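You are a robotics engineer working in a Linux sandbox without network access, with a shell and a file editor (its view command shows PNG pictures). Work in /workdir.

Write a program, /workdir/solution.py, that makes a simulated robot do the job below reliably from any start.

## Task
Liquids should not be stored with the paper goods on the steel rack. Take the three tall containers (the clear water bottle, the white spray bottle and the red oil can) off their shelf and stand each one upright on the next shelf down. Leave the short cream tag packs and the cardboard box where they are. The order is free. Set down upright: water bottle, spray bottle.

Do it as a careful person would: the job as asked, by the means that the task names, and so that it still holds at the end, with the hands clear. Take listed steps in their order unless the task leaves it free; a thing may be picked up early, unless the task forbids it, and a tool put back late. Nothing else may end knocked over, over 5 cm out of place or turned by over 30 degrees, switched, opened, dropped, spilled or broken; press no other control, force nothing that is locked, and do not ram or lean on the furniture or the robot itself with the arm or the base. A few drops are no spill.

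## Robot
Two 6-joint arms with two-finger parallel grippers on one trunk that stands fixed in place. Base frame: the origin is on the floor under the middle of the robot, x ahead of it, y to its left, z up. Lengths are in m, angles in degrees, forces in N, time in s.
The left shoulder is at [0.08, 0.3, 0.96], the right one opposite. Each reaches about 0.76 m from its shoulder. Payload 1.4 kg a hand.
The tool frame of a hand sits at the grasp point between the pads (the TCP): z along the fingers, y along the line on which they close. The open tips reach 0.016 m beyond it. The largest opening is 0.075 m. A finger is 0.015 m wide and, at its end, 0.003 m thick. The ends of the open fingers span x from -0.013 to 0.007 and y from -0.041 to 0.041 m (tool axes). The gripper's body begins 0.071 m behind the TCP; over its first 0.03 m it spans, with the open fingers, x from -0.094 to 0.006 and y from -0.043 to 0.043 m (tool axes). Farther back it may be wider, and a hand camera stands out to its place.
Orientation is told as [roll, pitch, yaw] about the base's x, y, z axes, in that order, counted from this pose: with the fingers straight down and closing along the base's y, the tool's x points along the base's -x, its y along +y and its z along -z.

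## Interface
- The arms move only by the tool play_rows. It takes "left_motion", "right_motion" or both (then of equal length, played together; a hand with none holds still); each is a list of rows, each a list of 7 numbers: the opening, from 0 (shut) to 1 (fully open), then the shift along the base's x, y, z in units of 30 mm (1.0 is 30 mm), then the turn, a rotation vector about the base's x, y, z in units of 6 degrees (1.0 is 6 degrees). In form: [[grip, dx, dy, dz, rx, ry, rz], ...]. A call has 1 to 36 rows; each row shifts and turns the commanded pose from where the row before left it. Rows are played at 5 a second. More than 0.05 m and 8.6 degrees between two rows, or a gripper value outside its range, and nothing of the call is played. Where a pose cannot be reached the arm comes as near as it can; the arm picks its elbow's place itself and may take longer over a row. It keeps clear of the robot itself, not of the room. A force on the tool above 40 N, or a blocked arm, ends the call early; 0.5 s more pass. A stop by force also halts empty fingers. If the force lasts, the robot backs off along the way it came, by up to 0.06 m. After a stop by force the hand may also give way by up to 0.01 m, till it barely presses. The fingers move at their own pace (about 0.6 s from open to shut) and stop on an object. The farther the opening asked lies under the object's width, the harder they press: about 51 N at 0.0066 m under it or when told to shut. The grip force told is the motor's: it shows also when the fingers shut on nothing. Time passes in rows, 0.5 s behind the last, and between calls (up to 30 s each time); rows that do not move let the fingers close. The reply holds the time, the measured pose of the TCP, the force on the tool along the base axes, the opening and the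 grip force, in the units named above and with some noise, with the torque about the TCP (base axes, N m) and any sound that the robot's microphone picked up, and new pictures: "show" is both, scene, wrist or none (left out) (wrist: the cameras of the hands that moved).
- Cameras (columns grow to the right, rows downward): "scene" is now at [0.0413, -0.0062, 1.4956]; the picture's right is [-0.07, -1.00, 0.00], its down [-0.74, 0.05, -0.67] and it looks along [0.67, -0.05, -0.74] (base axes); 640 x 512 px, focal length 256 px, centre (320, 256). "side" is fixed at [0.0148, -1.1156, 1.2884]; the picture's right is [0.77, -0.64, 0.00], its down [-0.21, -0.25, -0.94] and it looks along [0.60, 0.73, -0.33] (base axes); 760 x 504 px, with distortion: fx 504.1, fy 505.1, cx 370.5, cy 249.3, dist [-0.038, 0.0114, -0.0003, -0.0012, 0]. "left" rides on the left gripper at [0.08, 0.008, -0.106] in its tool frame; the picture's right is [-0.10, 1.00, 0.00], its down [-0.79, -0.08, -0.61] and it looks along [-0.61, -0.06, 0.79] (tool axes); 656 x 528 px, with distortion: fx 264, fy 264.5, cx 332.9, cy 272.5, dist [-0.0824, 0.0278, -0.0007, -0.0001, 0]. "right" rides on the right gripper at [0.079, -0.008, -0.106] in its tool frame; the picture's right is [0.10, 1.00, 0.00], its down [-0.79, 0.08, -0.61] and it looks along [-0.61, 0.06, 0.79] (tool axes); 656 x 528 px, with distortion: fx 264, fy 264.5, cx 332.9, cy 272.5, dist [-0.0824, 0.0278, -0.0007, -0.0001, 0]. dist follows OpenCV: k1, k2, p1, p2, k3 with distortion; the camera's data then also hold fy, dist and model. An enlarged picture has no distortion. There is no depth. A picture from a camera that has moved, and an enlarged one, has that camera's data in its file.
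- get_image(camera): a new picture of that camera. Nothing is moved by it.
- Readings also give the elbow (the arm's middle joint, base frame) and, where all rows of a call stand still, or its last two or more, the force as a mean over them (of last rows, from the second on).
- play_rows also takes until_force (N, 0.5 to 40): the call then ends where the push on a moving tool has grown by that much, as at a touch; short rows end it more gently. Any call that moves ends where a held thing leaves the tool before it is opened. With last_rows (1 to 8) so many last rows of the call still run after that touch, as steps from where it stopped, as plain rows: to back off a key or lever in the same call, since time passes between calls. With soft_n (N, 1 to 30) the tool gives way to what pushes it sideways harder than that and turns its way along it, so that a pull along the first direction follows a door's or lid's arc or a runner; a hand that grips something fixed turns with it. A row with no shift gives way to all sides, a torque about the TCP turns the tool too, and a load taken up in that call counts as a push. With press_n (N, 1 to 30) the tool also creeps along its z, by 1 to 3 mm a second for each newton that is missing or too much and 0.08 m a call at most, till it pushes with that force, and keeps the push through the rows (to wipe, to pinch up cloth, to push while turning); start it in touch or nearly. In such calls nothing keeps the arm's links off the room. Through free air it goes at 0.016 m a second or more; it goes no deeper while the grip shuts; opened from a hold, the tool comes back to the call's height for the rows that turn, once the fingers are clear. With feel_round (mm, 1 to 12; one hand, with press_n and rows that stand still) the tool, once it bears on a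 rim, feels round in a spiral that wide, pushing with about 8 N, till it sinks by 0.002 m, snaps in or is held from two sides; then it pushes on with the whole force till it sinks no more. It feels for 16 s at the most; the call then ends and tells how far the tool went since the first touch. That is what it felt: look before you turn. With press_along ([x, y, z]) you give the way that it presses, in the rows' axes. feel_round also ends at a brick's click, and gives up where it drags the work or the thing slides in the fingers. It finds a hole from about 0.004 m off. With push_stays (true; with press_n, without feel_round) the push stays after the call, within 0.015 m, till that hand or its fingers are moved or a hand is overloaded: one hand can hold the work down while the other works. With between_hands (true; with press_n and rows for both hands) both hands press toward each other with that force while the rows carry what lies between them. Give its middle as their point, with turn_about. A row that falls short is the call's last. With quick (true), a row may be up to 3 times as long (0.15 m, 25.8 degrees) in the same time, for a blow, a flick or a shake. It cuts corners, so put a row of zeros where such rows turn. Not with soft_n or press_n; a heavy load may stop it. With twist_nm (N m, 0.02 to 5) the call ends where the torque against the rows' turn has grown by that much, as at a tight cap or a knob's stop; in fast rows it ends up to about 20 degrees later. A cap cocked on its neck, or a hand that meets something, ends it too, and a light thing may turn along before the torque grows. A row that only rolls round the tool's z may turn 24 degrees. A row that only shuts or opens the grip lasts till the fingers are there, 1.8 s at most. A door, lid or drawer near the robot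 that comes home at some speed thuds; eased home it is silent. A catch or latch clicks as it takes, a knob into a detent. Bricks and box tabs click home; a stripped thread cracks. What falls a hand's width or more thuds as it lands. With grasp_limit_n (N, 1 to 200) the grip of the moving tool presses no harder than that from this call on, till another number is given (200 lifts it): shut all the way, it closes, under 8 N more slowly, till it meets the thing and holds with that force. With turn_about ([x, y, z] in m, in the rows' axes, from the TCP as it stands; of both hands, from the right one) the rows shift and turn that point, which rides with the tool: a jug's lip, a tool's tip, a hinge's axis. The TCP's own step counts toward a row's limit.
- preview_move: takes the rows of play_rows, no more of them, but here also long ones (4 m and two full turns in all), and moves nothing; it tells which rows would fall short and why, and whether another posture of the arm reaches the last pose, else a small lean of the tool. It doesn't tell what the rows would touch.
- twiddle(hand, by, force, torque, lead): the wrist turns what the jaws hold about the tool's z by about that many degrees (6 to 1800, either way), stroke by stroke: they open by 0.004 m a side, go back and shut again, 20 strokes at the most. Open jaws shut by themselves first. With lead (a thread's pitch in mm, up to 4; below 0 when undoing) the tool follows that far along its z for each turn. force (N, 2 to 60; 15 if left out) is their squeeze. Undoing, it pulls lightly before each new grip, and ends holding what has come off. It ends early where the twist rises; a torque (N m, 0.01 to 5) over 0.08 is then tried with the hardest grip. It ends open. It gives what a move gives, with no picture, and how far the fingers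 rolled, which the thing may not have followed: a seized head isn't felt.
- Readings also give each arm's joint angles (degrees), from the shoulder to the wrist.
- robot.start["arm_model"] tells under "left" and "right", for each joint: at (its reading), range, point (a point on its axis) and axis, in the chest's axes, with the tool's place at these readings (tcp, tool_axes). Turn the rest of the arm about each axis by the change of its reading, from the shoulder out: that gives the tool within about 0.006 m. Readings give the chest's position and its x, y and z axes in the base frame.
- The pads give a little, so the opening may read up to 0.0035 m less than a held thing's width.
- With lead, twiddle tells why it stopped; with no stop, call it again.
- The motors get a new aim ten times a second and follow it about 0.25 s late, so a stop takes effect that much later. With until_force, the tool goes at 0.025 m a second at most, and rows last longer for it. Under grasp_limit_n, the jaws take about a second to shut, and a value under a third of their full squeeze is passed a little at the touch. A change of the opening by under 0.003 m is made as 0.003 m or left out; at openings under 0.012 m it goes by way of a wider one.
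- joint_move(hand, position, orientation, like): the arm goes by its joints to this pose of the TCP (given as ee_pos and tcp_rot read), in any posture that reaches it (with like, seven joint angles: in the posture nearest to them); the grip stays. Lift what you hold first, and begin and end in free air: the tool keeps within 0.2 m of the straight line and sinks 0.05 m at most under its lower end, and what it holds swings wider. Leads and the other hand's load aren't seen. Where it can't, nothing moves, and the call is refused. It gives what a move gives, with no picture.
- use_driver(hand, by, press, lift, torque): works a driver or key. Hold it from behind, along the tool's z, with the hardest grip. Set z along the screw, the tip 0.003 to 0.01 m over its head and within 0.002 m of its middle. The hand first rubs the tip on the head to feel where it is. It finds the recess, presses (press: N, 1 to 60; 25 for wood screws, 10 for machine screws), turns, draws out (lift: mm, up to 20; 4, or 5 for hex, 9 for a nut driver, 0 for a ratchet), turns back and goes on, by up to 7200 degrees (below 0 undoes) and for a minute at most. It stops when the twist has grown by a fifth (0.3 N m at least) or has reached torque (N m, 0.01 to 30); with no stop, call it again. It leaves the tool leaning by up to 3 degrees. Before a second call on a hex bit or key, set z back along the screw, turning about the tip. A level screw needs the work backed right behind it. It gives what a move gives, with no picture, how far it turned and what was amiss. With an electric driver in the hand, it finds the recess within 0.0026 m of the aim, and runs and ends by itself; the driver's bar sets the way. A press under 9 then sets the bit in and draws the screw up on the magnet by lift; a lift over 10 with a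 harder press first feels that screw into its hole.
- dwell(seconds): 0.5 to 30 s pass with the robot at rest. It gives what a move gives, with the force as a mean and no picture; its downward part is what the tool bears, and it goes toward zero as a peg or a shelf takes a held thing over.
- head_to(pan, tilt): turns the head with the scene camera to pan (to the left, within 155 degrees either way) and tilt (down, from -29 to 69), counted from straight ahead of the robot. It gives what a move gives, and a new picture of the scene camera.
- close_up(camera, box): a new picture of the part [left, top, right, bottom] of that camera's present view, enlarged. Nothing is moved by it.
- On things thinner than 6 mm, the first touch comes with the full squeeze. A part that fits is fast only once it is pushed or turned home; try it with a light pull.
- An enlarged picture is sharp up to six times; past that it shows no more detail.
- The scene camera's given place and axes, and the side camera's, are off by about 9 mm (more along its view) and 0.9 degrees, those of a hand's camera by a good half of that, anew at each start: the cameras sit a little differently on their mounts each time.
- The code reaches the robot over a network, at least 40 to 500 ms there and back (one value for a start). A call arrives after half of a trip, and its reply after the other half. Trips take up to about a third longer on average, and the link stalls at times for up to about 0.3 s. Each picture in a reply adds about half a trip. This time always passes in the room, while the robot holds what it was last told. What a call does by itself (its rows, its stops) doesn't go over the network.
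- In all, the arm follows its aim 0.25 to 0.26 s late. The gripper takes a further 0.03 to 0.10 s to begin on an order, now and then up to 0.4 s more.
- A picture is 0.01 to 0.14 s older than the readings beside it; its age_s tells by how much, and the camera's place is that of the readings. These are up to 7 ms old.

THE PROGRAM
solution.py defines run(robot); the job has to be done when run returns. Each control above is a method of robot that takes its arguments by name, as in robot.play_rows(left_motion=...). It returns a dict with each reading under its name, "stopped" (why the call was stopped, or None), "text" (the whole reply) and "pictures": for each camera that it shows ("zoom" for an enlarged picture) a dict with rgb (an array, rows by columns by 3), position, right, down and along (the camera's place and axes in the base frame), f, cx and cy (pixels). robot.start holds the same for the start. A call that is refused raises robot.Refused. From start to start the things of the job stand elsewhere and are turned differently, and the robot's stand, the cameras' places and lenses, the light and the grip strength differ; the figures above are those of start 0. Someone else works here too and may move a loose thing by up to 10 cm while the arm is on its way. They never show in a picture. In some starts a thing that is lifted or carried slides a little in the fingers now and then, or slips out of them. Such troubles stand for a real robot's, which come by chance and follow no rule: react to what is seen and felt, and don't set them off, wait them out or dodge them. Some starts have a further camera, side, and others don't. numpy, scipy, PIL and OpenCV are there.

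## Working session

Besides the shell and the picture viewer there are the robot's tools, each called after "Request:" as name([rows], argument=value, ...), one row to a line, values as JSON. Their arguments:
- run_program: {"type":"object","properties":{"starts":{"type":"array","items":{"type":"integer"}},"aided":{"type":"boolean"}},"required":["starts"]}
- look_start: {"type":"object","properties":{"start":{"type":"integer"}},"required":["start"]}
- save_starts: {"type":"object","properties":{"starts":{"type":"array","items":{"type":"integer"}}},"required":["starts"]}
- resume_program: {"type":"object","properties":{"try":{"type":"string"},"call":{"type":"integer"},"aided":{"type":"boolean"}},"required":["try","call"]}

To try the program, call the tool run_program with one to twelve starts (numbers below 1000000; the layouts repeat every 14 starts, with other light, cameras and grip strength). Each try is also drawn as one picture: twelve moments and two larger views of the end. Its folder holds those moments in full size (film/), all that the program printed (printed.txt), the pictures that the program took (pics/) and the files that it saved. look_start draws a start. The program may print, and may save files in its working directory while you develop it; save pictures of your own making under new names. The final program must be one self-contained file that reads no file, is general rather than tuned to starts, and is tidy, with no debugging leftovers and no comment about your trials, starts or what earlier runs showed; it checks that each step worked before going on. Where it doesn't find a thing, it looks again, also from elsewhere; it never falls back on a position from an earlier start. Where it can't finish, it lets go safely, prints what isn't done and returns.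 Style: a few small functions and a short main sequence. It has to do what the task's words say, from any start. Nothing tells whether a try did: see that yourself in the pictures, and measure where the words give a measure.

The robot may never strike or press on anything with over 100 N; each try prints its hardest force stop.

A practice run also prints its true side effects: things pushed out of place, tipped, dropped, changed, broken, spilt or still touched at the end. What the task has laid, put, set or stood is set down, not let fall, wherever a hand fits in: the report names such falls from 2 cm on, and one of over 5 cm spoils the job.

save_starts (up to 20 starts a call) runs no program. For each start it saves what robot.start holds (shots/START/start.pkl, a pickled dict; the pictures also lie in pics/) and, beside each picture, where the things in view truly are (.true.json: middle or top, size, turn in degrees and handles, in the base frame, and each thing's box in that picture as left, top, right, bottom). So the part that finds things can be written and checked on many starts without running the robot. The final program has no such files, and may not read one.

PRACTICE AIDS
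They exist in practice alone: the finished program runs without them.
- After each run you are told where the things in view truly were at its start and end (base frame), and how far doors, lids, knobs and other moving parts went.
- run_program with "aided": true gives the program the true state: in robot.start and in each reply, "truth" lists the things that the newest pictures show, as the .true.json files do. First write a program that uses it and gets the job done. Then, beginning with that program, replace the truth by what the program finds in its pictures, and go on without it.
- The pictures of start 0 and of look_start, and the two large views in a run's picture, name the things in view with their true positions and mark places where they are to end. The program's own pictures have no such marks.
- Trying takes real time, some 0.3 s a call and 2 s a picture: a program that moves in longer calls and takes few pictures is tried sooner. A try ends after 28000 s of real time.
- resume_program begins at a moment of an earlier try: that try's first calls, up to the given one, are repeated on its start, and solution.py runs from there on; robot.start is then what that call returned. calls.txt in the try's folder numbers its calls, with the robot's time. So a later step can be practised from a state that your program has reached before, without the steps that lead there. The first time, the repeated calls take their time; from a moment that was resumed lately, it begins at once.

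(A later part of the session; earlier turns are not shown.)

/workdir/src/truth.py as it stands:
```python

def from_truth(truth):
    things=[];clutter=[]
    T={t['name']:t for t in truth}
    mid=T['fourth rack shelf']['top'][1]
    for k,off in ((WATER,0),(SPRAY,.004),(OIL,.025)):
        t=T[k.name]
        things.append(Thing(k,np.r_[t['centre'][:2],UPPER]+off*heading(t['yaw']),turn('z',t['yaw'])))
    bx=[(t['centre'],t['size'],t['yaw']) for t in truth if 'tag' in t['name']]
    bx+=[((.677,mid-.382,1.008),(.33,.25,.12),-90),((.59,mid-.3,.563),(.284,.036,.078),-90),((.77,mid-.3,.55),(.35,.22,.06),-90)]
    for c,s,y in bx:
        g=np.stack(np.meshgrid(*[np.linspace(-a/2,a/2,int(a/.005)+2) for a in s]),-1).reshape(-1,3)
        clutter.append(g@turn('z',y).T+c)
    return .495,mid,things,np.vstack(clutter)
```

```bash
cd /workdir && ls && cat mk.sh && wc -l src/*.py final.py && cat src/a_geom.py src/b_plan.py
```

```text
__pycache__
bench.pkl
bench.py
blk.py
blk2.py
cal.py
cal2.py
data.py
final.py
ik.py
kin0.py
lg.py
lib.py
mk.sh
mont.py
o1.txt
o2.txt
ov.py
pics
rect.py
rect2.py
replay.py
runs
shots
sol_keep.py
solution.py
src
start0
summ.py
t1.py
t2.py
t3.py
t4.py
t5.py
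t6.py
t7.py
t8.py
t9.py
v
v1.py
v2.py
v3.py
v4.py
vf.py
vz.py
w1.py
w2.py
w2b.py
w3.py
w4.py
w5.py
w6.py
w7.py
w8.py
w9.py
cat src/a_geom.py src/b_plan.py src/c_look.py src/c_find.py src/d_hand.py src/e_job.py > final.py
cat final.py src/truth.py > lib.py
cat final.py src/spy.py > solution.py
   247 src/a_geom.py
    74 src/aided.py
   252 src/b_plan.py
    46 src/base0.py
    96 src/c_find.py
   159 src/c_look.py
   134 src/d_hand.py
    25 src/e1.py
    18 src/e2.py
    18 src/e3.py
    36 src/e4.py
    20 src/e4h.py
     7 src/e5.py
    58 src/e6.py
   208 src/e_job.py
    76 src/spy.py
    14 src/truth.py
  1096 final.py
  2584 total
"""Move the water bottle, the spray bottle and the oil can one shelf down, upright.

The head camera finds the rack and the containers by fitting their shapes to colour edges. A planner picks
the hand, the grasp and a clear way; the hand camera guides the fingers and watches what they hold.

Lengths are in metres and angles in degrees; the shapes are written in millimetres. A hand pose is
(x, y, z, yaw, pitch, roll): with all angles zero the fingers point ahead and the camera hangs below them.
"""
from dataclasses import dataclass, field, replace
from itertools import product

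import cv2
import numpy as np
from scipy import ndimage
from scipy.spatial import ConvexHull
from scipy.spatial.transform import Rotation

UPPER, LOWER, ROOF = 0.948, 0.524, 1.372        # tops of the rack's shelves
BEAM, RACK_WIDTH, RACK_DEPTH = 0.042, 1.13, 0.45
FULL_OPEN = 0.075
SIDE = {"left": 1, "right": -1}
UP = np.array([0.0, 0.0, 1.0])
LEVEL = np.array([[0.0, 0, 1], [0, 1, 0], [-1, 0, 0]])


# ---------------------------------------------------------------- geometry

def turn(axes, angles):
    return Rotation.from_euler(axes, angles, degrees=True).as_matrix()


def wrapped(angle):
    return (angle + 180) % 360 - 180


def heading(yaw):
    return np.array([np.cos(np.radians(yaw)), np.sin(np.radians(yaw)), 0.0])


def tool_axes(pose):
    return turn("ZYX", pose[..., 3:]) @ LEVEL


def tool_pose(position, axes):
    return np.r_[position, Rotation.from_matrix(axes @ LEVEL.T).as_euler("ZYX", degrees=True)]


def shifted(pose, shift):
    return pose + np.concatenate([shift, np.zeros_like(shift)], -1)


def backed(pose, distance):
    """The pose drawn back along the fingers."""
    return shifted(pose, -distance * tool_axes(pose)[..., 2])


def span(step):
    """The size of a step between hand poses; a degree counts as 4 mm."""
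    return np.maximum(np.linalg.norm(step[..., :3], axis=-1), 0.004 * np.linalg.norm(step[..., 3:], axis=-1))


def resample(corners, gap):
    legs = [np.linspace(a, b, int(span(b - a) / gap) + 2)[1:] for a, b in zip(corners, corners[1:])]
    return np.vstack([corners[0], *legs])


# ---------------------------------------------------------------- shapes: lists of (colour, corners of a convex piece)

def lathe(colour, *rings, squareness=2.0):
    """Slabs between rings (z, radius) or (z, half length, half width)."""
    angle = np.linspace(0, 2 * np.pi, 32, endpoint=False)
    unit = np.c_[np.cos(angle), np.sin(angle)]
    unit /= np.linalg.norm(unit, squareness, axis=1, keepdims=True)
    loops = [np.c_[unit * (ring[1], ring[-1]), np.full(32, ring[0])] / 1000 for ring in rings]
    return [(colour, np.vstack(pair)) for pair in zip(loops, loops[1:])]


def strip(colour, *knots):
    """A bent bar in the x-z plane through knots (x, z, half thickness, half width)."""
    knots = np.array(knots, float)
    along = np.gradient(knots[:, :2], axis=0)
    across = along[:, ::-1] * (-1, 1) / np.linalg.norm(along, axis=1, keepdims=True)
    section = ((1, 0.45), (0.45, 1), (-0.45, 1), (-1, 0.45), (-1, -0.45), (-0.45, -1), (0.45, -1), (1, -0.45))
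    loops = [np.array([(x + a * t * n[0], b * w, z + a * t * n[1]) for a, b in section]) / 1000
             for (x, z, t, w), n in zip(knots, across)]
    return [(colour, np.vstack(pair)) for pair in zip(loops, loops[1:])]


def slab(colour, half_width, *outline):
    """A convex outline in the x-z plane with a thickness."""
    return [(colour, np.array([(x, y, z) for x, z in outline for y in (-half_width, half_width)]) / 1000)]


def skin(pieces, gap):
    """Points about `gap` apart on the faces of the pieces."""
    points = []
    for _, corners in pieces:
        for face in corners[ConvexHull(corners).simplices]:
            n = int(2 * np.ptp(face, axis=0).max() / gap) + 1
            i, j = np.triu_indices(n + 1)
            points.append(np.c_[i, j - i, n - j] @ face / n)
    points = np.vstack(points)
    points = points[np.argsort(-np.linalg.norm(points - points.mean(0), axis=1))]
    return points[np.unique(np.round(points / gap), axis=0, return_index=True)[1]]


def fingers(opening):
    """Both fingers in the tool's axes, through sections (z, far edge, inner face, outer face)."""
    sections = [np.array([(x, y, z) for x in (7, far) for y in faces]) / 1000 + (0, opening / 2, 0) for z, far, *faces in (
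        (16, -4, 0.5, 1.2), (8, -6, -0.8, 3.3), (-6, -16, -1, 5.4), (-21, -30, -0.2, 10.5), (-37, -47, 1.7, 17.8),
        (-53, -63, 0, 24), (-66, -74, 0, 24))]
    return [("black", np.vstack(pair) * (1, side, 1)) for side in (1, -1) for pair in zip(sections, sections[1:])]


PALM = slab("black", 45, (7, -62), (-52, -62), (-94, -54), (-94, -94), (7, -94))
PALM_IN_VIEW = slab("black", 90, (7, -62), (7, -140), (-20, -140), (-20, -73))
RACK = [piece for top in (100, 1000 * LOWER, 1000 * UPPER, 1000 * ROOF)
        for piece in slab("wood", 564, (0, top), (450, top)) + slab("steel", 565, (0, top), (0, top - 41))]
RACK += [("steel", np.array([(0, side * y, z) for y in (0.565, 0.603) for z in (0, 1.5)])) for side in (1, -1)]


class Field:
    """The distance to the nearest of some points and boxes, kept on a grid."""

    def __init__(self, low, high, cell, points, boxes=()):
        self.low, self.cell = np.array(low), cell
        self.size = ((high - self.low) / cell).astype(int) + 1
        free = np.ones(self.size, bool)
        for corners in boxes:
            free[tuple(slice(a, b + 1) for a, b in self.cells(np.array(corners)).T)] = False
        free[tuple(self.cells(points).T)] = False
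        self.distance = (cell * ndimage.distance_transform_edt(free)).astype(np.float32)

    def cells(self, points):
        return np.clip(((points - self.low) / self.cell + 0.5).astype(int), 0, self.size - 1)

    def __call__(self, points):
        cells = self.cells(points)
        return self.distance[cells[..., 0], cells[..., 1], cells[..., 2]]


@dataclass(frozen=True)
class Grip:
    """A way to hold a container at which the tall fingers and the palm miss its other parts."""
    point: tuple        # (x, z) of the grasp point on the container
    widths: tuple       # least and greatest opening that means it is held there
    facing: float       # heading of the fingers against the container's x axis ...
    leeway: float       # ... and how far it may differ
    pitches: tuple
    cost: float = 0.0
    opening: float = FULL_OPEN
    rolls: tuple = (0,)

    @property
    def place(self):
        return np.array([self.point[0], 0, self.point[1]])


class Shape:
    """Something that is only looked at."""

    def __init__(self, pieces):
        self.pieces, self.balance = pieces, np.zeros(3)


class Kind:
    """A container: its weight (N) and the height of its balance point, its shape, and how it can be held.

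    `lane` is the y near which it is best put, to leave room for the others.
    """

    def __init__(self, name, weight, balance, lane, pieces, grips):
        self.name, self.weight, self.balance, self.lane = name, weight, balance * UP, lane
        self.pieces, self.grips = pieces, grips
        self.points, dense = skin(pieces, 0.025), skin(pieces, 0.004)
        self.field = Field(dense.min(0) - 0.11, dense.max(0) + 0.11, 0.005, dense)


WATER = Kind("water bottle", 4.5, 0.085, 0.22,
             lathe("clear", (0, 30), (4, 31), (57, 31)) + lathe("green", (57, 32), (61, 32))
             + lathe("white", (61, 32), (105, 32)) + lathe("green", (105, 32), (107, 32))
             + lathe("clear", (107, 31), (133, 32), (186, 13), (195, 13)) + lathe("yellow", (195, 16), (213, 16)),
             [Grip((0, 0.102), (0.055, 0.069), 0, 180, (18, 14)), Grip((0, 0.116), (0.055, 0.069), 0, 180, (18, 12, 7), 0.5)])
SPRAY = Kind("spray bottle", 7.0, 0.085, 0.02,
             lathe("white", (0, 47, 24), (7, 52, 29), (102, 52, 29), (115, 48, 27), (150, 30, 19), (182, 14.5), (186, 13.5),
                   (210, 13.5), squareness=2.2)
             + lathe("yellow", (210, 16.5), (228, 16.5)) + lathe("yellow", (228, 11), (241, 11))
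             + slab("white", 12, (-46, 251), (-46, 270), (22, 270), (31, 260), (36, 241), (-14, 241))
             + slab("white", 12, (16, 241), (36, 241), (39, 232), (34, 226))
             + slab("yellow", 8, (-58, 251), (-58, 267), (-46, 267), (-46, 251))
             + strip("yellow", (-37, 247, 4.5, 6.5), (-44, 220, 4, 6.5), (-42, 202, 3, 6.5)),
             [Grip((0, 0.188), (0.021, 0.04), 180, 93, (-6, -10, -15), opening=0.054),
              Grip((-0.004, 0.188), (0.021, 0.04), 0, 3, (-6, -10), 0.3, opening=0.054),
              Grip((-0.004, 0.186), (0.021, 0.04), 0, 10, (-10, -15), 2.0, opening=0.064),
              Grip((-0.01, 0.082), (0.05, 0.066), 0, 10, (14, 12, 17), 1.0),
              Grip((0.01, 0.085), (0.05, 0.066), 180, 10, (14, 12, 17), 1.0)])
OIL = Kind("oil can", 3.0, 0.045, -0.18,
           lathe("red", (0, 39), (66, 39), (71, 37.5), (96, 17)) + lathe("brass", (96, 19), (109, 19), (112, 8), (128, 8))
           + strip("brass", (0, 128, 4.5, 4.5), (-10, 148, 4.3, 4.3), (-25, 165, 4, 4), (-50, 178, 3.5, 3.5),
                   (-80, 183, 3, 3), (-118, 182, 2.2, 2.2))
           + strip("steel", (9, 125, 1, 6), (30, 129, 1, 7), (45, 126, 1, 7), (61, 117, 1, 7))
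           + strip("red", (20, 104, 1.3, 8), (52, 100, 1.3, 8), (62, 93, 1.3, 8), (64, 85, 1.3, 8), (64, 35, 1.3, 8),
                   (60, 25, 1.3, 8), (39, 13, 1.3, 8)),
           [Grip((0.003, 0.105), (0.031, 0.046), 180, 12, (28, 24, 20)),
            Grip((-0.078, 0.183), (0.002, 0.016), 0, 50, (2,), 0.3, rolls=(90, -90))])
KINDS = (WATER, SPRAY, OIL)


@dataclass(frozen=True, eq=False)
class Thing:
    """A container at a place: `foot` is the middle of its base, `axes` its turn."""
    kind: Shape
    foot: np.ndarray
    axes: np.ndarray = field(default_factory=lambda: np.eye(3))

    def at(self, points):
        return points @ self.axes.T + self.foot

    def distance(self, points):
        return self.kind.field((points - self.foot) @ self.axes)

    def moved(self, shift, axes=np.eye(3)):
        return Thing(self.kind, axes @ self.foot + shift, axes @ self.axes)

    def turned(self, yaw):
        """The thing standing upright on its spot with that yaw."""
        return Thing(self.kind, self.foot, turn("z", yaw))

    def seen_from(self, position, axes):
        return self.moved(-position @ axes, axes.T)

    @property
    def is_up(self):
        """Whether it is nearer to the upper shelf than to the lower one."""
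        return self.foot[2] > (UPPER + LOWER) / 2

    @property
    def lean(self):
        return np.degrees(np.arccos(np.clip(self.axes[2, 2], -1, 1)))

    @property
    def yaw(self):
        return np.degrees(np.arctan2(self.axes[1, 0], self.axes[0, 0]))

    @property
    def centre(self):
        return self.at(self.kind.balance)

# ---------------------------------------------------------------- the arm and the room it has

class Arm:
    """The arm's posture for each of some hand poses."""

    def __init__(self, side, poses):
        self.side, self.position, self.axes = side, poses[:, :3], tool_axes(poses)
        root = np.array([0.06, 0.3 * SIDE[side], 0.96])
        self.wrist = self.position - self.axes @ (0.044, 0, 0.1663)
        swing = np.arctan2(self.wrist[:, 1] - root[1], self.wrist[:, 0] - root[0])
        out = np.c_[np.cos(swing), np.sin(swing), 0 * swing]
        ahead, sink = np.sum(self.axes[:, :, 2] * out, 1), -self.axes[:, 2, 2]
        dip = np.arctan2(sink, ahead)
        self.link = out * np.cos(dip)[:, None] - UP * np.sin(dip)[:, None]
        self.top = out * np.sin(dip)[:, None] + UP * np.cos(dip)[:, None]
        self.shoulder, self.hinge = root + 0.02 * out, self.wrist - 0.074 * self.link
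        self.across, self.straightness = np.c_[-out[:, 1], out[:, 0], 0 * swing], np.hypot(ahead, sink)
        far, high = np.sum((self.hinge - self.shoulder) * out, 1), (self.hinge - self.shoulder)[:, 2]
        reach = np.hypot(far, high)
        lift = np.arctan2(far, high) - np.arccos(np.clip((0.264**2 + reach**2 - 0.2522**2) / (0.528 * reach), -1, 1))
        self.elbow = self.shoulder + 0.264 * (out * np.sin(lift)[:, None] + UP * np.cos(lift)[:, None])
        forearm = np.arctan2(far - 0.264 * np.sin(lift), high - 0.264 * np.cos(lift)) % (2 * np.pi) + 0.240
        self.hinge_angle = np.degrees(dip - forearm) + 90
        self.margins = [103 - np.abs(np.degrees(lift) - 15), 175 - np.degrees(forearm - lift), (0.515 - reach) * 500,
                        88 - np.degrees(np.arccos(np.clip(self.straightness, 0, 1))),
                        118 - np.degrees(np.arccos(np.clip(-np.sum(self.axes[:, :, 0] * self.top, 1), -1, 1)))]

    def balls(self):
        """Centres and radii of balls that enclose the forearm, the wrist and the hand camera."""
        balls = [(self.elbow + share * (self.hinge - self.elbow) + 0.02 * (1 - share) * UP, 0.055 - 0.015 * share)
                 for share in np.linspace(0, 1, 6)]
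        balls += [(self.wrist - 0.037 * self.link, 0.036), (self.wrist, 0.032)]
        balls += [(self.wrist + rise * self.top + ahead * self.link, 0.03) for rise in (0.04, 0.062) for ahead in (0.012, -0.02)]
        balls += [(self.position + self.axes @ centre, radius) for *centre, radius in (
            (-0.044, 0, -0.11, 0.032), (-0.044, 0, -0.14, 0.03), (0.0, 0, -0.12, 0.009), (0.025, 0, -0.12, 0.009),
            (0.05, 0, -0.12, 0.009), (0.086, 0.008 * SIDE[self.side], -0.115, 0.019))]
        return np.stack([centre for centre, _ in balls], 1), np.array([radius for _, radius in balls])

    def leads(self, load):
        """Point, axis and angle by which each soft joint has to be led to bear the load, from the hand inward."""
        joints = ((self.wrist, self.axes[:, :, 2], 10), (self.wrist, self.top, 10), (self.hinge, self.across, 10),
                  (self.elbow, self.across, 80), (self.shoulder, self.across, 80))     # stiffness in N m a radian
        for point, axis, stiffness in joints:
            lever = self.position + self.axes @ load.centre - point
            yield point, axis, load.kind.weight * (lever[:, 1] * axis[:, 0] - lever[:, 0] * axis[:, 1]) / stiffness

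    def spare(self, load=None):
        """The degrees left to the nearest joint limit."""
        lead = np.degrees(list(self.leads(load))[2][2]) if load else 0
        return np.min([*self.margins, 88 - np.abs(self.hinge_angle + lead)], axis=0)

    def droop(self, load):
        """The angle by which the loaded fingers point below their aim."""
        return np.degrees(np.abs(sum(angle for _, _, angle in list(self.leads(load))[2:]))) * self.straightness

    def aims(self, load=None, share=1.0):
        """The positions and turns to command, so that the hand rests at the poses with that share of the load."""
        position, turns = self.position, Rotation.from_matrix(self.axes)
        for point, axis, angle in self.leads(load) if load else ():
            bend = Rotation.from_rotvec(axis * (share * angle)[:, None])
            position, turns = point + bend.apply(position - point), bend * turns
        return position, turns


HAND_POINTS = skin(fingers(FULL_OPEN) + PALM, 0.025)


def rest_pose(side):
    return np.array([0.30, 0.32 * SIDE[side], 1.03, 0, 45, 0])


def surroundings(front, middle, clutter):
    """The distance field of the rack, the robot's stand and the things that stay."""
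    right, left = middle - RACK_WIDTH / 2, middle + RACK_WIDTH / 2
    boxes = [((front, right, top - BEAM), (front + RACK_DEPTH, left, top)) for top in (LOWER, UPPER, ROOF)]
    boxes += [((front - 0.005, y, 0), (front + 0.04, y + 0.045, 2)) for y in (right - 0.035, left - 0.01)]
    boxes += [((-0.1, -0.45, 0.79), (0.18, 0.45, 0.865)), ((-0.1, -0.1, 0), (0.1, 0.1, 0.8))]
    return Field((0.0, -0.62, 0.44), (0.92, 0.62, 1.43), 0.007, clutter, boxes)


@dataclass(frozen=True)
class Room:
    """What one arm has to keep clear of, the other arm at rest included."""
    hand: "Hand"
    front: float
    fixed: Field
    things: tuple

    @property
    def side(self):
        return self.hand.side

    def gap(self, points):
        other_arm = np.abs(points - (0.13, -0.32 * SIDE[self.side], 1.13)) - (0.2, 0.07, 0.22)
        return np.min([self.fixed(points), other_arm.max(-1), *(thing.distance(points) for thing in self.things)], axis=0)

    def clearance(self, poses, load=None):
        """For each pose, the least gap of arm, hand and load (a thing in the tool's axes); joint limits count too."""
        arm = Arm(self.side, poses)
        centres, radii = arm.balls()
        riders = np.vstack([HAND_POINTS, load.at(load.kind.points)]) if load else HAND_POINTS
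        points = np.concatenate([centres, riders @ arm.axes.transpose(0, 2, 1) + poses[:, None, :3]], 1)
        gaps = self.gap(points) - np.r_[radii, np.zeros(len(riders))]
        return np.minimum(gaps.min(1), 0.004 * self.hand.arm(poses).spare(load))

    def without(self, kind):
        return replace(self, things=tuple(thing for thing in self.things if thing.kind is not kind))


def crowding(clearance, wanted=0.04):
    return np.maximum(0, 1 - clearance / wanted) ** 2


def route(room, start, goal, guesses, load=None, tries=400):
    """A short, roomy way from start to goal, improved from the best of some guessed lists of corners.

    With a load, the second corner is a halt, where the hand must droop too little to count as blocked.
    Returns the way's cost, its least clearance and its corners.
    """
    def cost(corners):
        poses = resample(np.array([start, *corners, goal]), 0.02)
        clearance = room.clearance(poses, load)[1:]
        price = span(np.diff(poses, axis=0)) @ (1 + 30 * crowding(clearance)) + 3 * crowding(clearance.min(), 0.025)
        if load:
            droop = room.hand.arm(corners[1]).droop(load)[0]
            price += np.sum(((poses[:, 4] - start[4]) / 40) ** 2) / 3 + max(0, droop - MOST_DROOP)
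        return price

    costs = [cost(corners) for corners in guesses]
    least, best = min(costs), np.array(guesses[int(np.argmin(costs))], float)
    chance = np.random.default_rng(0)
    for _ in range(tries):
        step = chance.normal(size=6) * (0.025, 0.04, 0.025, 10, 4, 0) * (chance.random(6) < 0.5) * chance.choice((0.4, 1.5))
        first = chance.integers(len(best))
        trial = best.copy()
        trial[first:first + chance.integers(1, 3)] += step
        if (price := cost(trial)) < least:
            least, best = price, trial
    corners = np.array([start, *best, goal])
    return least, room.clearance(resample(corners, 0.008), load).min(), corners


# ---------------------------------------------------------------- plans

STAND_OFF, LIFT, HOVER, LEAST_GAP, MOST_DROOP = 0.11, 0.028, 0.04, 0.008, 4.5


@dataclass(frozen=True)
class Plan:
    cost: float
    side: str
    thing: Thing
    grip: Grip
    grasp: np.ndarray
    way: np.ndarray = None

    @property
    def load(self):
        return self.thing.seen_from(self.grasp[:3], tool_axes(self.grasp))


def lifted(grasp):
    return shifted(grasp, LIFT * UP - 0.3 * LIFT * heading(grasp[3]))


def withdrawn(pose):
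    """The pose after leaving a container; fingers that pointed upward are lowered on the way, to spare the wrist."""
    return backed(np.maximum(pose, (-np.inf,) * 4 + (5, -np.inf)), STAND_OFF)


def cheapest(options, count):
    return sorted(options, key=lambda option: option.cost)[:count]


def grasps(room, thing, failed):
    """The grasps that this arm can come in to and lift from; the ways of holding that have failed cost more."""
    others = room.without(thing.kind)
    for grip in thing.kind.grips:
        offsets = np.linspace(-grip.leeway, grip.leeway, 2 * int(grip.leeway / 6) + 3)
        for offset, pitch, roll in product(offsets, grip.pitches, grip.rolls):
            yaw = wrapped(thing.yaw + grip.facing + offset)
            if abs(yaw) > 85:
                continue
            grasp = np.r_[thing.at(grip.place), yaw, pitch, roll]
            clearance = others.clearance(resample([backed(grasp, STAND_OFF), grasp, lifted(grasp)], 0.02))
            if clearance.min() > LEAST_GAP:
                askew = 0 if grip.leeway == 180 else (offset / grip.leeway) ** 2
                cost = 6 * crowding(clearance.min()) + 0.3 * askew + 0.02 * abs(pitch - grip.pitches[0]) + grip.cost
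                cost += 0.2 * (yaw / 60) ** 2 + 1.5 * failed.count((room.side, grip))
                yield Plan(cost, room.side, thing, grip, grasp)


def spots(room, plan):
    """Free places on the lower shelf, the best first: the cost, the hand's pose above it and its pose at the end.

    The hand may come in tilted forward, which spares the loaded wrist, and right the container as the shelf takes it.
    """
    load = plan.load
    x, y, yaw, tilt = np.array(list(product((0.10, 0.13, 0.16, 0.19, 0.22), np.arange(-0.36, 0.37, 0.03), range(-60, 61, 15), (0, 6)))).T
    feet = np.c_[room.front + x, y, 0 * x + LOWER]
    ends, above = (np.c_[feet + rise * UP, yaw, 0 * x + plan.grasp[4] + lean, 0 * x + plan.grasp[5]] for rise, lean in ((0, 0), (HOVER, tilt)))
    ends, above = (shifted(poses, -tool_axes(poses) @ load.foot) for poses in (ends, above))
    clearance = np.min([room.clearance(ends), room.clearance(withdrawn(ends)), room.clearance(above, load)], axis=0)
    costs = 6 * crowding(clearance) + 100 * (x - 0.13) ** 2 + 30 * (y - load.kind.lane) ** 2 + 0.08 * tilt
    for thing in room.things:
        if not thing.is_up:
            costs += 6 * crowding(np.linalg.norm(feet - thing.foot, axis=1), 0.2)
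    return [(costs[i], above[i], ends[i]) for i in np.argsort(costs) if clearance[i] > LEAST_GAP]


def with_carry(room, plan):
    """The plan with a way to the lower shelf, or None. The way's first and last legs take up and give up the weight."""
    start, sign = lifted(plan.grasp), SIDE[room.side]

    def way(spot_cost, above, end, tries):
        guesses = [[shifted(start, 0.01 * UP - 0.06 * heading(start[3])),
                    (room.front - 0.1, sign * high_y, start[2] + 0.02, -sign * 80, *start[4:]),
                    (room.front - 0.1, sign * low_y, above[2] + 0.04, -sign * yaw, above[4] + tilt, above[5]),
                    shifted(above, 0.01 * UP - 0.06 * heading(above[3]))]
                   for high_y, low_y, yaw, tilt in product((0.1, -0.04), (0.1, -0.04, -0.2), (45, 70), (0, 10))]
        cost, gap, corners = route(room, start, above, guesses, plan.load, tries)
        corners = np.vstack([plan.grasp, plan.grasp, corners, shifted(above, -HOVER * UP), end])
        return gap, replace(plan, cost=plan.cost + spot_cost + cost, way=corners)

    for spot in sorted(spots(room, plan)[:45:4], key=lambda spot: way(*spot, 0)[1].cost)[:2]:
        gap, found = way(*spot, 600)
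        if gap > LEAST_GAP:
            return found
    return None


def best_plan(rooms, wanted, failed):
    """The easiest move among the wanted things, or None."""
    options = [plan for thing in wanted for room in rooms.values() for plan in cheapest(grasps(room, thing, failed), 1)]
    plans = []
    for option in cheapest(options, 6):
        if plan := with_carry(rooms[option.side].without(option.thing.kind), option):
            plans.append(plan)
        if len(plans) == 2:
            break
    return cheapest(plans, 1)[0] if plans else None


def free_way(room, start, goal):
    """Corners of a way for the empty hand, or None."""
    sign = SIDE[room.side]
    guesses = [np.linspace(start, goal, 5)[1:4]]
    guesses += [[(x, y * sign, start[2], yaw * sign, max(start[4], 20), 0), (x, y * sign, (start[2] + goal[2]) / 2, yaw * sign, 45, 0),
                 (x, y * sign, goal[2], yaw * sign, max(goal[4], 20), 0)] for x, y, yaw in product((0.36, 0.42), (0.2, 0.05), (-20, -50))]
    _, gap, corners = route(room, start, goal, guesses, tries=300)
    return corners if gap > 0.5 * min(LEAST_GAP, room.clearance(corners[[0, -1]]).min()) else None
```

```bash
cd /workdir && cat src/d_hand.py src/e_job.py
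```

```text
# ---------------------------------------------------------------- the head and the hands

SLOW, EASY, BRISK, FASTEST = 0.011, 0.02, 0.032, 0.046     # metres a row; a degree counts as 5.5 mm
ASTRAY = 0.07                                               # a hand this far from its aim hasn't got there
SEEN = 0.4                                                  # the least score of a fit that is believed


class Head:
    """The head camera, set right by the rack's level shelves. `rack` is None if it finds no rack."""

    def __init__(self, robot):
        self.robot, self.mount, self.rack = robot, AS_TOLD, None
        for view in map(self.look, (0, -15, 15, -30, 30)):
            seen, score = find_rack(view)
            if score > 0.52:
                self.rack = Thing(seen.kind, (view.position - (view.position - seen.foot) @ seen.axes) * (1, 1, 0))
                self.mount = view.mount(seen, self.rack)
                break

    def look(self, pan):
        self.wide = View(self.robot.head_to(pan=pan, tilt=46)["pictures"]["scene"], self.mount)
        return self.wide

    def zoom(self, point):
        """An enlarged view round a point."""
        size = np.array(self.wide.rgb.shape[1::-1])
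        half = size * self.wide.focal / 1700
        middle = np.clip(self.wide.project(point)[0], half, size - half)
        box = np.r_[middle - half, middle + half].round().astype(int).tolist()
        return View(self.robot.close_up(camera="scene", box=box)["pictures"]["zoom"], self.mount)


class Hand:
    """An arm that is led so as to come to rest at `aim` while it bears `share` of its `load`.

    `bias` is how far its readings lie off, as its camera has found against the things that the head saw.
    """

    def __init__(self, robot, side):
        self.robot, self.side, self.opening, self.stopped = robot, side, FULL_OPEN, False
        self.load, self.share, self.bias, self.mount = None, 0.0, np.zeros(6), AS_TOLD
        self.read(robot.start)
        self.aim = self.pose
        view, known = self.view(), self.part(fingers(self.width))
        seen, score = fit(view, known, (0.005, 0.005, 0.005, 0.5, 0.5, 0.5), [self.part(PALM_IN_VIEW)], view.position)
        if score > SEEN:
            self.mount = view.mount(seen, known)

    def read(self, reply):
        self.told = np.array(reply[f"{self.side}_ee_pos"]), turn("xyz", reply[f"{self.side}_tcp_rot"]) * (-1, 1, -1)
        self.pose = tool_pose(*self.told) - self.bias
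        if self.pose[4] > 80:       # pointing down, yaw and roll are one turn
            self.pose[[3, 5]] = wrapped(self.pose[3] - self.pose[5]), 0
        self.width, self.pictures = reply[f"{self.side}_width"], reply.get("pictures") or {}

    @property
    def frame(self):
        return self.pose[:3], tool_axes(self.pose)

    @property
    def holding(self):
        return self.opening == 0 and self.width > 0.0025

    def arm(self, poses):
        """The postures that the motors take for these true poses."""
        return Arm(self.side, np.atleast_2d(poses) + self.bias)

    def correct(self, pose):
        """Take it that the hand truly rests at that pose."""
        self.bias = self.bias + self.pose - pose
        self.aim = self.pose = pose

    def part(self, pieces):
        return Thing(Shape(pieces), *self.frame)

    def view(self):
        if self.side not in self.pictures:
            self.pictures = self.robot.get_image(camera=self.side)["pictures"]
        view = View(self.pictures[self.side], self.mount)
        camera = Thing(None, view.position, view.axes).seen_from(*self.told).moved(*self.frame)
        view.position, view.axes = camera.foot, camera.axes
        return view

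    def sight(self, guesses, spread, others=()):
        """The best fit of a thing in the hand camera's picture."""
        view, others = self.view(), [self.part(fingers(self.width) + PALM_IN_VIEW), *others]
        return best(fit(view, guess, spread, others) for guess in guesses)

    def steps(self, path):
        """Shifts and turns of the command between rows of (pose, share)."""
        places, turns = self.arm(path[:, :6]).aims(self.load, path[:, 6])
        return np.c_[np.diff(places, axis=0), (turns[1:] * turns[:-1].inv()).as_rotvec(degrees=True)]

    def play(self, steps, look):
        rows = np.c_[np.full(len(steps), self.opening / FULL_OPEN), steps[:, :3] / 0.03, steps[:, 3:] / 6]
        reply = self.robot.play_rows(**{f"{self.side}_motion": rows.tolist()}, show="wrist" if look else "none")
        self.read(reply)
        self.stopped = bool(reply["stopped"]) or span(self.pose - self.aim) > ASTRAY
        if self.stopped:
            self.aim, self.share = self.pose, self.share if self.holding else 0.0
        return not self.stopped

    def move(self, corners, paces, shares=None, look=False):
        """Go through the corners, each with its pace and share of the load. False if the arm was stopped."""
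        corners = np.atleast_2d(corners)
        shares = np.broadcast_to(self.share if shares is None else shares, len(corners))
        knots = np.c_[np.vstack([self.aim, corners]), np.r_[self.share, shares]]
        path = np.vstack([knots[0], *(np.linspace(a, b, 41)[1:] for a, b in zip(knots, knots[1:]))])
        paces = np.repeat(np.broadcast_to(paces, len(corners)), 40)
        time = np.r_[0, np.cumsum(span(self.steps(path) * np.repeat((1, 1.4), 3)) / paces + 1e-6)]
        count = np.ceil(time[-1])
        if self.load:       # a loaded arm droops so far that it counts as blocked wherever a call ends
            count = max(min(count, 34), np.ceil(time[-1] * paces.max() / FASTEST))
        ticks = np.convolve(np.pad(np.linspace(0, time[-1], int(count) + 1), 2, "edge"), (0.25, 0.5, 0.25), "valid")
        path = np.array([np.interp(ticks, time, column) for column in path.T]).T
        for first in range(0, len(path) - 1, 36):
            part = path[first:first + 37]
            self.aim, self.share = part[-1, :6], part[:, 6].max()
            if not self.play(self.steps(part), look and first + 37 >= len(path)):
                return False
            self.share = part[-1, 6]
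        return True

    def set_opening(self, opening, rows=3, look=False):
        self.opening = min(opening, FULL_OPEN)
        self.play(np.zeros((rows, 6)), look)

    def travel(self, room, goal, look=False):
        """Take the empty hand to the goal by a clear way."""
        self.aim = self.pose
        way = free_way(room, self.aim, goal)
        return way is not None and self.move(way[1:], BRISK, look=look)


# ---------------------------------------------------------------- taking stock

def on_upper_shelf(head, kinds):
    """The containers of these kinds that the head sees standing on the upper shelf."""
    wide = head.look(0)
    rough = [search(wide, kind, head.rack, UPPER, ()) for kind in kinds]
    rough = [thing for thing, score in sorted(rough, key=lambda found: -found[1]) if score > 0.6 * SEEN]
    found = []
    for index, guess in enumerate(rough):
        thing, score = settle(head.zoom(guess.centre), guess, found + rough[index + 1:], 5)
        if score > SEEN and all(np.linalg.norm(thing.foot - other.foot) > 0.05 for other in found):
            found.append(thing)
    return found


def look_over(hand, room, rack, level, kinds):
    """The containers of these kinds that the hand's camera finds standing on a shelf, from a place in front of it."""
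    sign, (height, pitch) = SIDE[hand.side], {UPPER: (1.17, 30), LOWER: (0.93, 62)}[level]
    hand.travel(room, np.array([0.32, 0.2 * sign, height, -20 * sign, pitch, 0]), look=True)
    view, others = hand.view(), [hand.part(fingers(hand.width) + PALM_IN_VIEW)]
    seen, _ = fit(view, rack, (0.012, 0.012, 0.012, 3, 3, 3), others, view.position)
    view.remount(view.mount(seen, rack))
    hand.travel(room, rest_pose(hand.side))
    others += [thing for thing in room.things if thing.kind not in kinds]
    return [thing for thing, score in (search(view, kind, rack, level, others) for kind in kinds) if score > SEEN]


def survey(head, hands, placed):
    """All the containers that are found standing, and the room of each arm. The hands look for what the head misses."""
    def missing():
        return [kind for kind in KINDS if all(thing.kind is not kind for thing in things)]

    def rooms():
        fixed = surroundings(*head.rack.foot[:2], np.vstack([clutter(head.wide, head.rack, level, things) for level in (UPPER, LOWER)]))
        return {side: Room(hand, head.rack.foot[0], fixed, tuple(things)) for side, hand in hands.items()}

    things = list(placed)
    things += on_upper_shelf(head, missing())
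    for level, side in product((LOWER, UPPER), SIDE):
        if missing():
            things += look_over(hands[side], rooms()[side], head.rack, level, missing())
    return things, rooms()


# ---------------------------------------------------------------- moving one container

PRESS = 0.006       # how far a container is aimed below the shelf that is to bear it


def realign(hand, room, plan, spread, gain):
    """Correct the hand by how its camera sees the container, its turn with that gain. False if it isn't in its place."""
    known, place = plan.thing, plan.grip.place
    seen, score = hand.sight([known], (spread,) * 3 + (3.5,) * 3, room.things)
    error, twist = seen.at(place) - known.at(place), Rotation.from_matrix(known.axes @ seen.axes.T)
    if score < SEEN or np.hypot(*error[:2]) > 2.5 * spread or np.degrees(twist.magnitude()) > 15:
        return False
    untwist = (twist**gain).as_matrix()
    hand.correct(tool_pose(known.at(place) + untwist @ (hand.pose[:3] - seen.at(place)), untwist @ tool_axes(hand.pose)))
    return True


def close_in(hand, room, plan):
    """Lead the open fingers from the stand-off round the container.

    The joints' friction spoils short moves, so a miss is put right by drawing back and coming in again.
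    """
    spread, gain = 0.018, 0.7
    for start, end in ((STAND_OFF - 0.015, 0.05), (0.045, 0), (0.035, 0), (0.035, 0), (0.035, 0)):
        if not realign(hand, room, plan, spread, gain) or hand.arm(plan.grasp).spare()[0] < 1:
            return False
        if np.all(np.abs((hand.pose - plan.grasp)[:3] @ turn("z", plan.grasp[3])) < (0.006, 0.005, 0.004)):
            return True
        if not hand.move([backed(plan.grasp, start), backed(plan.grasp, end)], SLOW, look=True):
            return False
        spread, gain = 0.007, 0.7 if end else 0
    return realign(hand, room, plan, spread, gain) and np.linalg.norm((hand.pose - plan.grasp)[:3]) < 0.009


def watch_load(hand):
    """Find the load again in the hand camera; it may have slid or swung in the fingers."""
    guess = hand.load.moved(*hand.frame)
    seen, score = hand.sight([guess], (0.006, 0.004, 0.012, 3, 3, 2))
    if score < 1.5 * SEEN:
        slid = [guess.moved(-slide * guess.axes[:, 2]) for slide in (0.01, 0.04, 0.07)]
        seen, score = best([(seen, score), hand.sight(slid, (0.015, 0.015, 0.015, 8, 8, 5))])
    if score > SEEN:
        hand.load = seen.seen_from(*hand.frame)
    return hand.load.moved(*hand.frame)


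def standing(hand, pose, foot):
    """The hand pose, turned little from `pose`, that stands the load on that foot as upright as the joints allow."""
    tilt = Rotation.align_vectors(UP, tool_axes(pose) @ hand.load.axes[:, 2])[0].as_rotvec(degrees=True)
    lean = np.linalg.norm(tilt) + 1e-9
    for angle in np.linspace(np.clip(lean - 2, 0, 12), 0, 4):
        axes = Rotation.from_rotvec(tilt * angle / lean, degrees=True).as_matrix() @ tool_axes(pose)
        upright = tool_pose(foot - axes @ hand.load.foot, axes)
        if hand.arm(upright).spare(hand.load)[0] > 2:
            break
    return upright


def rests(thing, behind, tolerance=0.012):
    """Whether a held thing has come down on a shelf, with its foot behind that x."""
    return thing.foot[0] > behind and min(abs(thing.foot[2] - level) for level in (UPPER, LOWER)) < tolerance


def carry(hand, room, plan, way):
    """Take the load along what is left of a planned way, allowing for how it now lies, and lower it at the end."""
    thing = watch_load(hand)
    if hand.stopped and rests(thing, room.front - 0.03):
        hand.share = 0.0
        if rests(thing, room.front + 0.06):
            return True
        hand.move(standing(hand, hand.pose, thing.foot + LIFT * UP), SLOW, 1.0)
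    change = standing(hand, way[-1], way[-1, :3] + tool_axes(way[-1]) @ plan.load.foot) - way[-1]
    way = np.vstack([way[:-4] + change * (0, 0, 1, 0, 0, 0), way[-4:] + change])
    way[-2:, 2] -= PRESS
    leg = np.argmin([span(np.linspace(a, b, 30) - hand.pose).min() for a, b in zip(way[:-3], way[1:])])
    paces = [BRISK] * (len(way) - 3) + [EASY, SLOW, EASY]
    return hand.move(way[leg + 1:], paces[leg + 1:], [1] * (len(way) - leg - 2) + [0], look=True)


def stand_up(hand, room):
    """Lower and right the load until the shelf bears it, then take the push off it. Returns it as it stands, or None."""
    for _ in range(4):
        thing = watch_load(hand)
        if not (hand.holding and rests(thing, room.front + 0.02, 0.05)):
            return None
        borne = hand.share == 0 and hand.pose[2] > hand.aim[2] - 0.003
        if borne and thing.lean < 6:
            break
        hand.move(standing(hand, hand.pose, thing.foot - PRESS * UP), SLOW, 0.0, look=True)
    hand.move(np.r_[hand.pose[:3], hand.aim[3:]], SLOW)
    return hand.load.moved(*hand.frame)


def deliver(hand, room, plan):
    """Carry the gripped container down, or back if that fails. Returns it as it is set down, or None."""
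    hand.load = plan.thing.seen_from(*hand.frame)
    hand.move(plan.way[1:5], [EASY, SLOW, EASY, BRISK], 1.0, look=True)
    at_halt = span(hand.pose - plan.way[4]) < ASTRAY
    for way in [plan.way[4:]] * 2 * int(at_halt) + [plan.way[-3::-1]] * 2:
        if hand.holding and carry(hand, room, plan, way) and (thing := stand_up(hand, room)):
            return thing
    return None


def let_go(hand, room, plan, thing):
    """Open the fingers and draw them off the container, keeping it between them. Returns it as last seen, or None."""
    hand.load, hand.share = None, 0.0
    hand.set_opening(hand.width + 0.008)
    hand.set_opening(plan.grip.opening, look=True)
    held = hand.pose
    for stage in ([backed(held, 0.015), backed(held, 0.05)], [withdrawn(held)], []):
        seen, score = hand.sight([thing, thing.turned(thing.yaw)], (0.008, 0.008, 0.008, 3, 3, 4), room.things)
        thing, hand.aim = seen if score > SEEN else thing, hand.pose
        aside = np.clip((thing.at(plan.grip.place) - held[:3]) @ tool_axes(held), -0.025, 0.025) * (1, 1, 0)
        if stage:
            hand.move([shifted(pose, tool_axes(held) @ aside) for pose in stage], SLOW, look=True)
    return thing if score > SEEN and thing.lean < 15 else None


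def transfer(hand, room, plan):
    """Move one container. Returns it as it is then seen to stand on the lower shelf, or None."""
    others, thing = room.without(plan.thing.kind), plan.thing
    hand.opening = plan.grip.opening
    if not hand.travel(room, backed(plan.grasp, STAND_OFF), look=True):
        return None
    if not (close_in(hand, others, plan) and (final := with_carry(others, replace(plan, grasp=hand.pose)))):
        hand.move(backed(hand.aim, max(0, STAND_OFF - np.linalg.norm((hand.aim - plan.grasp)[:3]))), SLOW)
        return None
    hand.set_opening(0, 5)
    if plan.grip.widths[0] < hand.width < plan.grip.widths[1]:
        thing = deliver(hand, others, final)
    if not thing:
        if not hand.holding:
            hand.load, hand.share, hand.aim = None, 0.0, hand.pose
            if hand.pose[0] > room.front - 0.03:
                hand.move(withdrawn(hand.pose), SLOW)
        return None
    thing = let_go(hand, others, plan, thing)
    return Thing(thing.kind, np.r_[thing.foot[:2], LOWER]).turned(thing.yaw) if thing and not thing.is_up else None


def run(robot):
    hands = {side: Hand(robot, side) for side in SIDE}
    for hand in hands.values():
        hand.move(rest_pose(hand.side), BRISK)
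    head, placed, failed = Head(robot), [], []
    while head.rack and len(failed) < 6:
        things, rooms = survey(head, hands, placed if len(placed) < len(KINDS) else [])
        placed = [thing for thing in things if not thing.is_up]
        if not (plan := best_plan(rooms, [thing for thing in things if thing.is_up], failed)):
            break
        hand, room = hands[plan.side], rooms[plan.side]
        if thing := transfer(hand, room, plan):
            placed.append(thing)
            room = replace(room, things=(*room.without(thing.kind).things, thing))
        else:
            failed.append((plan.side, plan.grip))
        if hand.holding or not hand.travel(room, rest_pose(hand.side)):
            break
    for kind in KINDS:
        done = any(thing.kind is kind for thing in placed)
        print(f"{kind.name}: {'stands' if done else 'NOT DONE, is not seen standing'} on the lower shelf")
```

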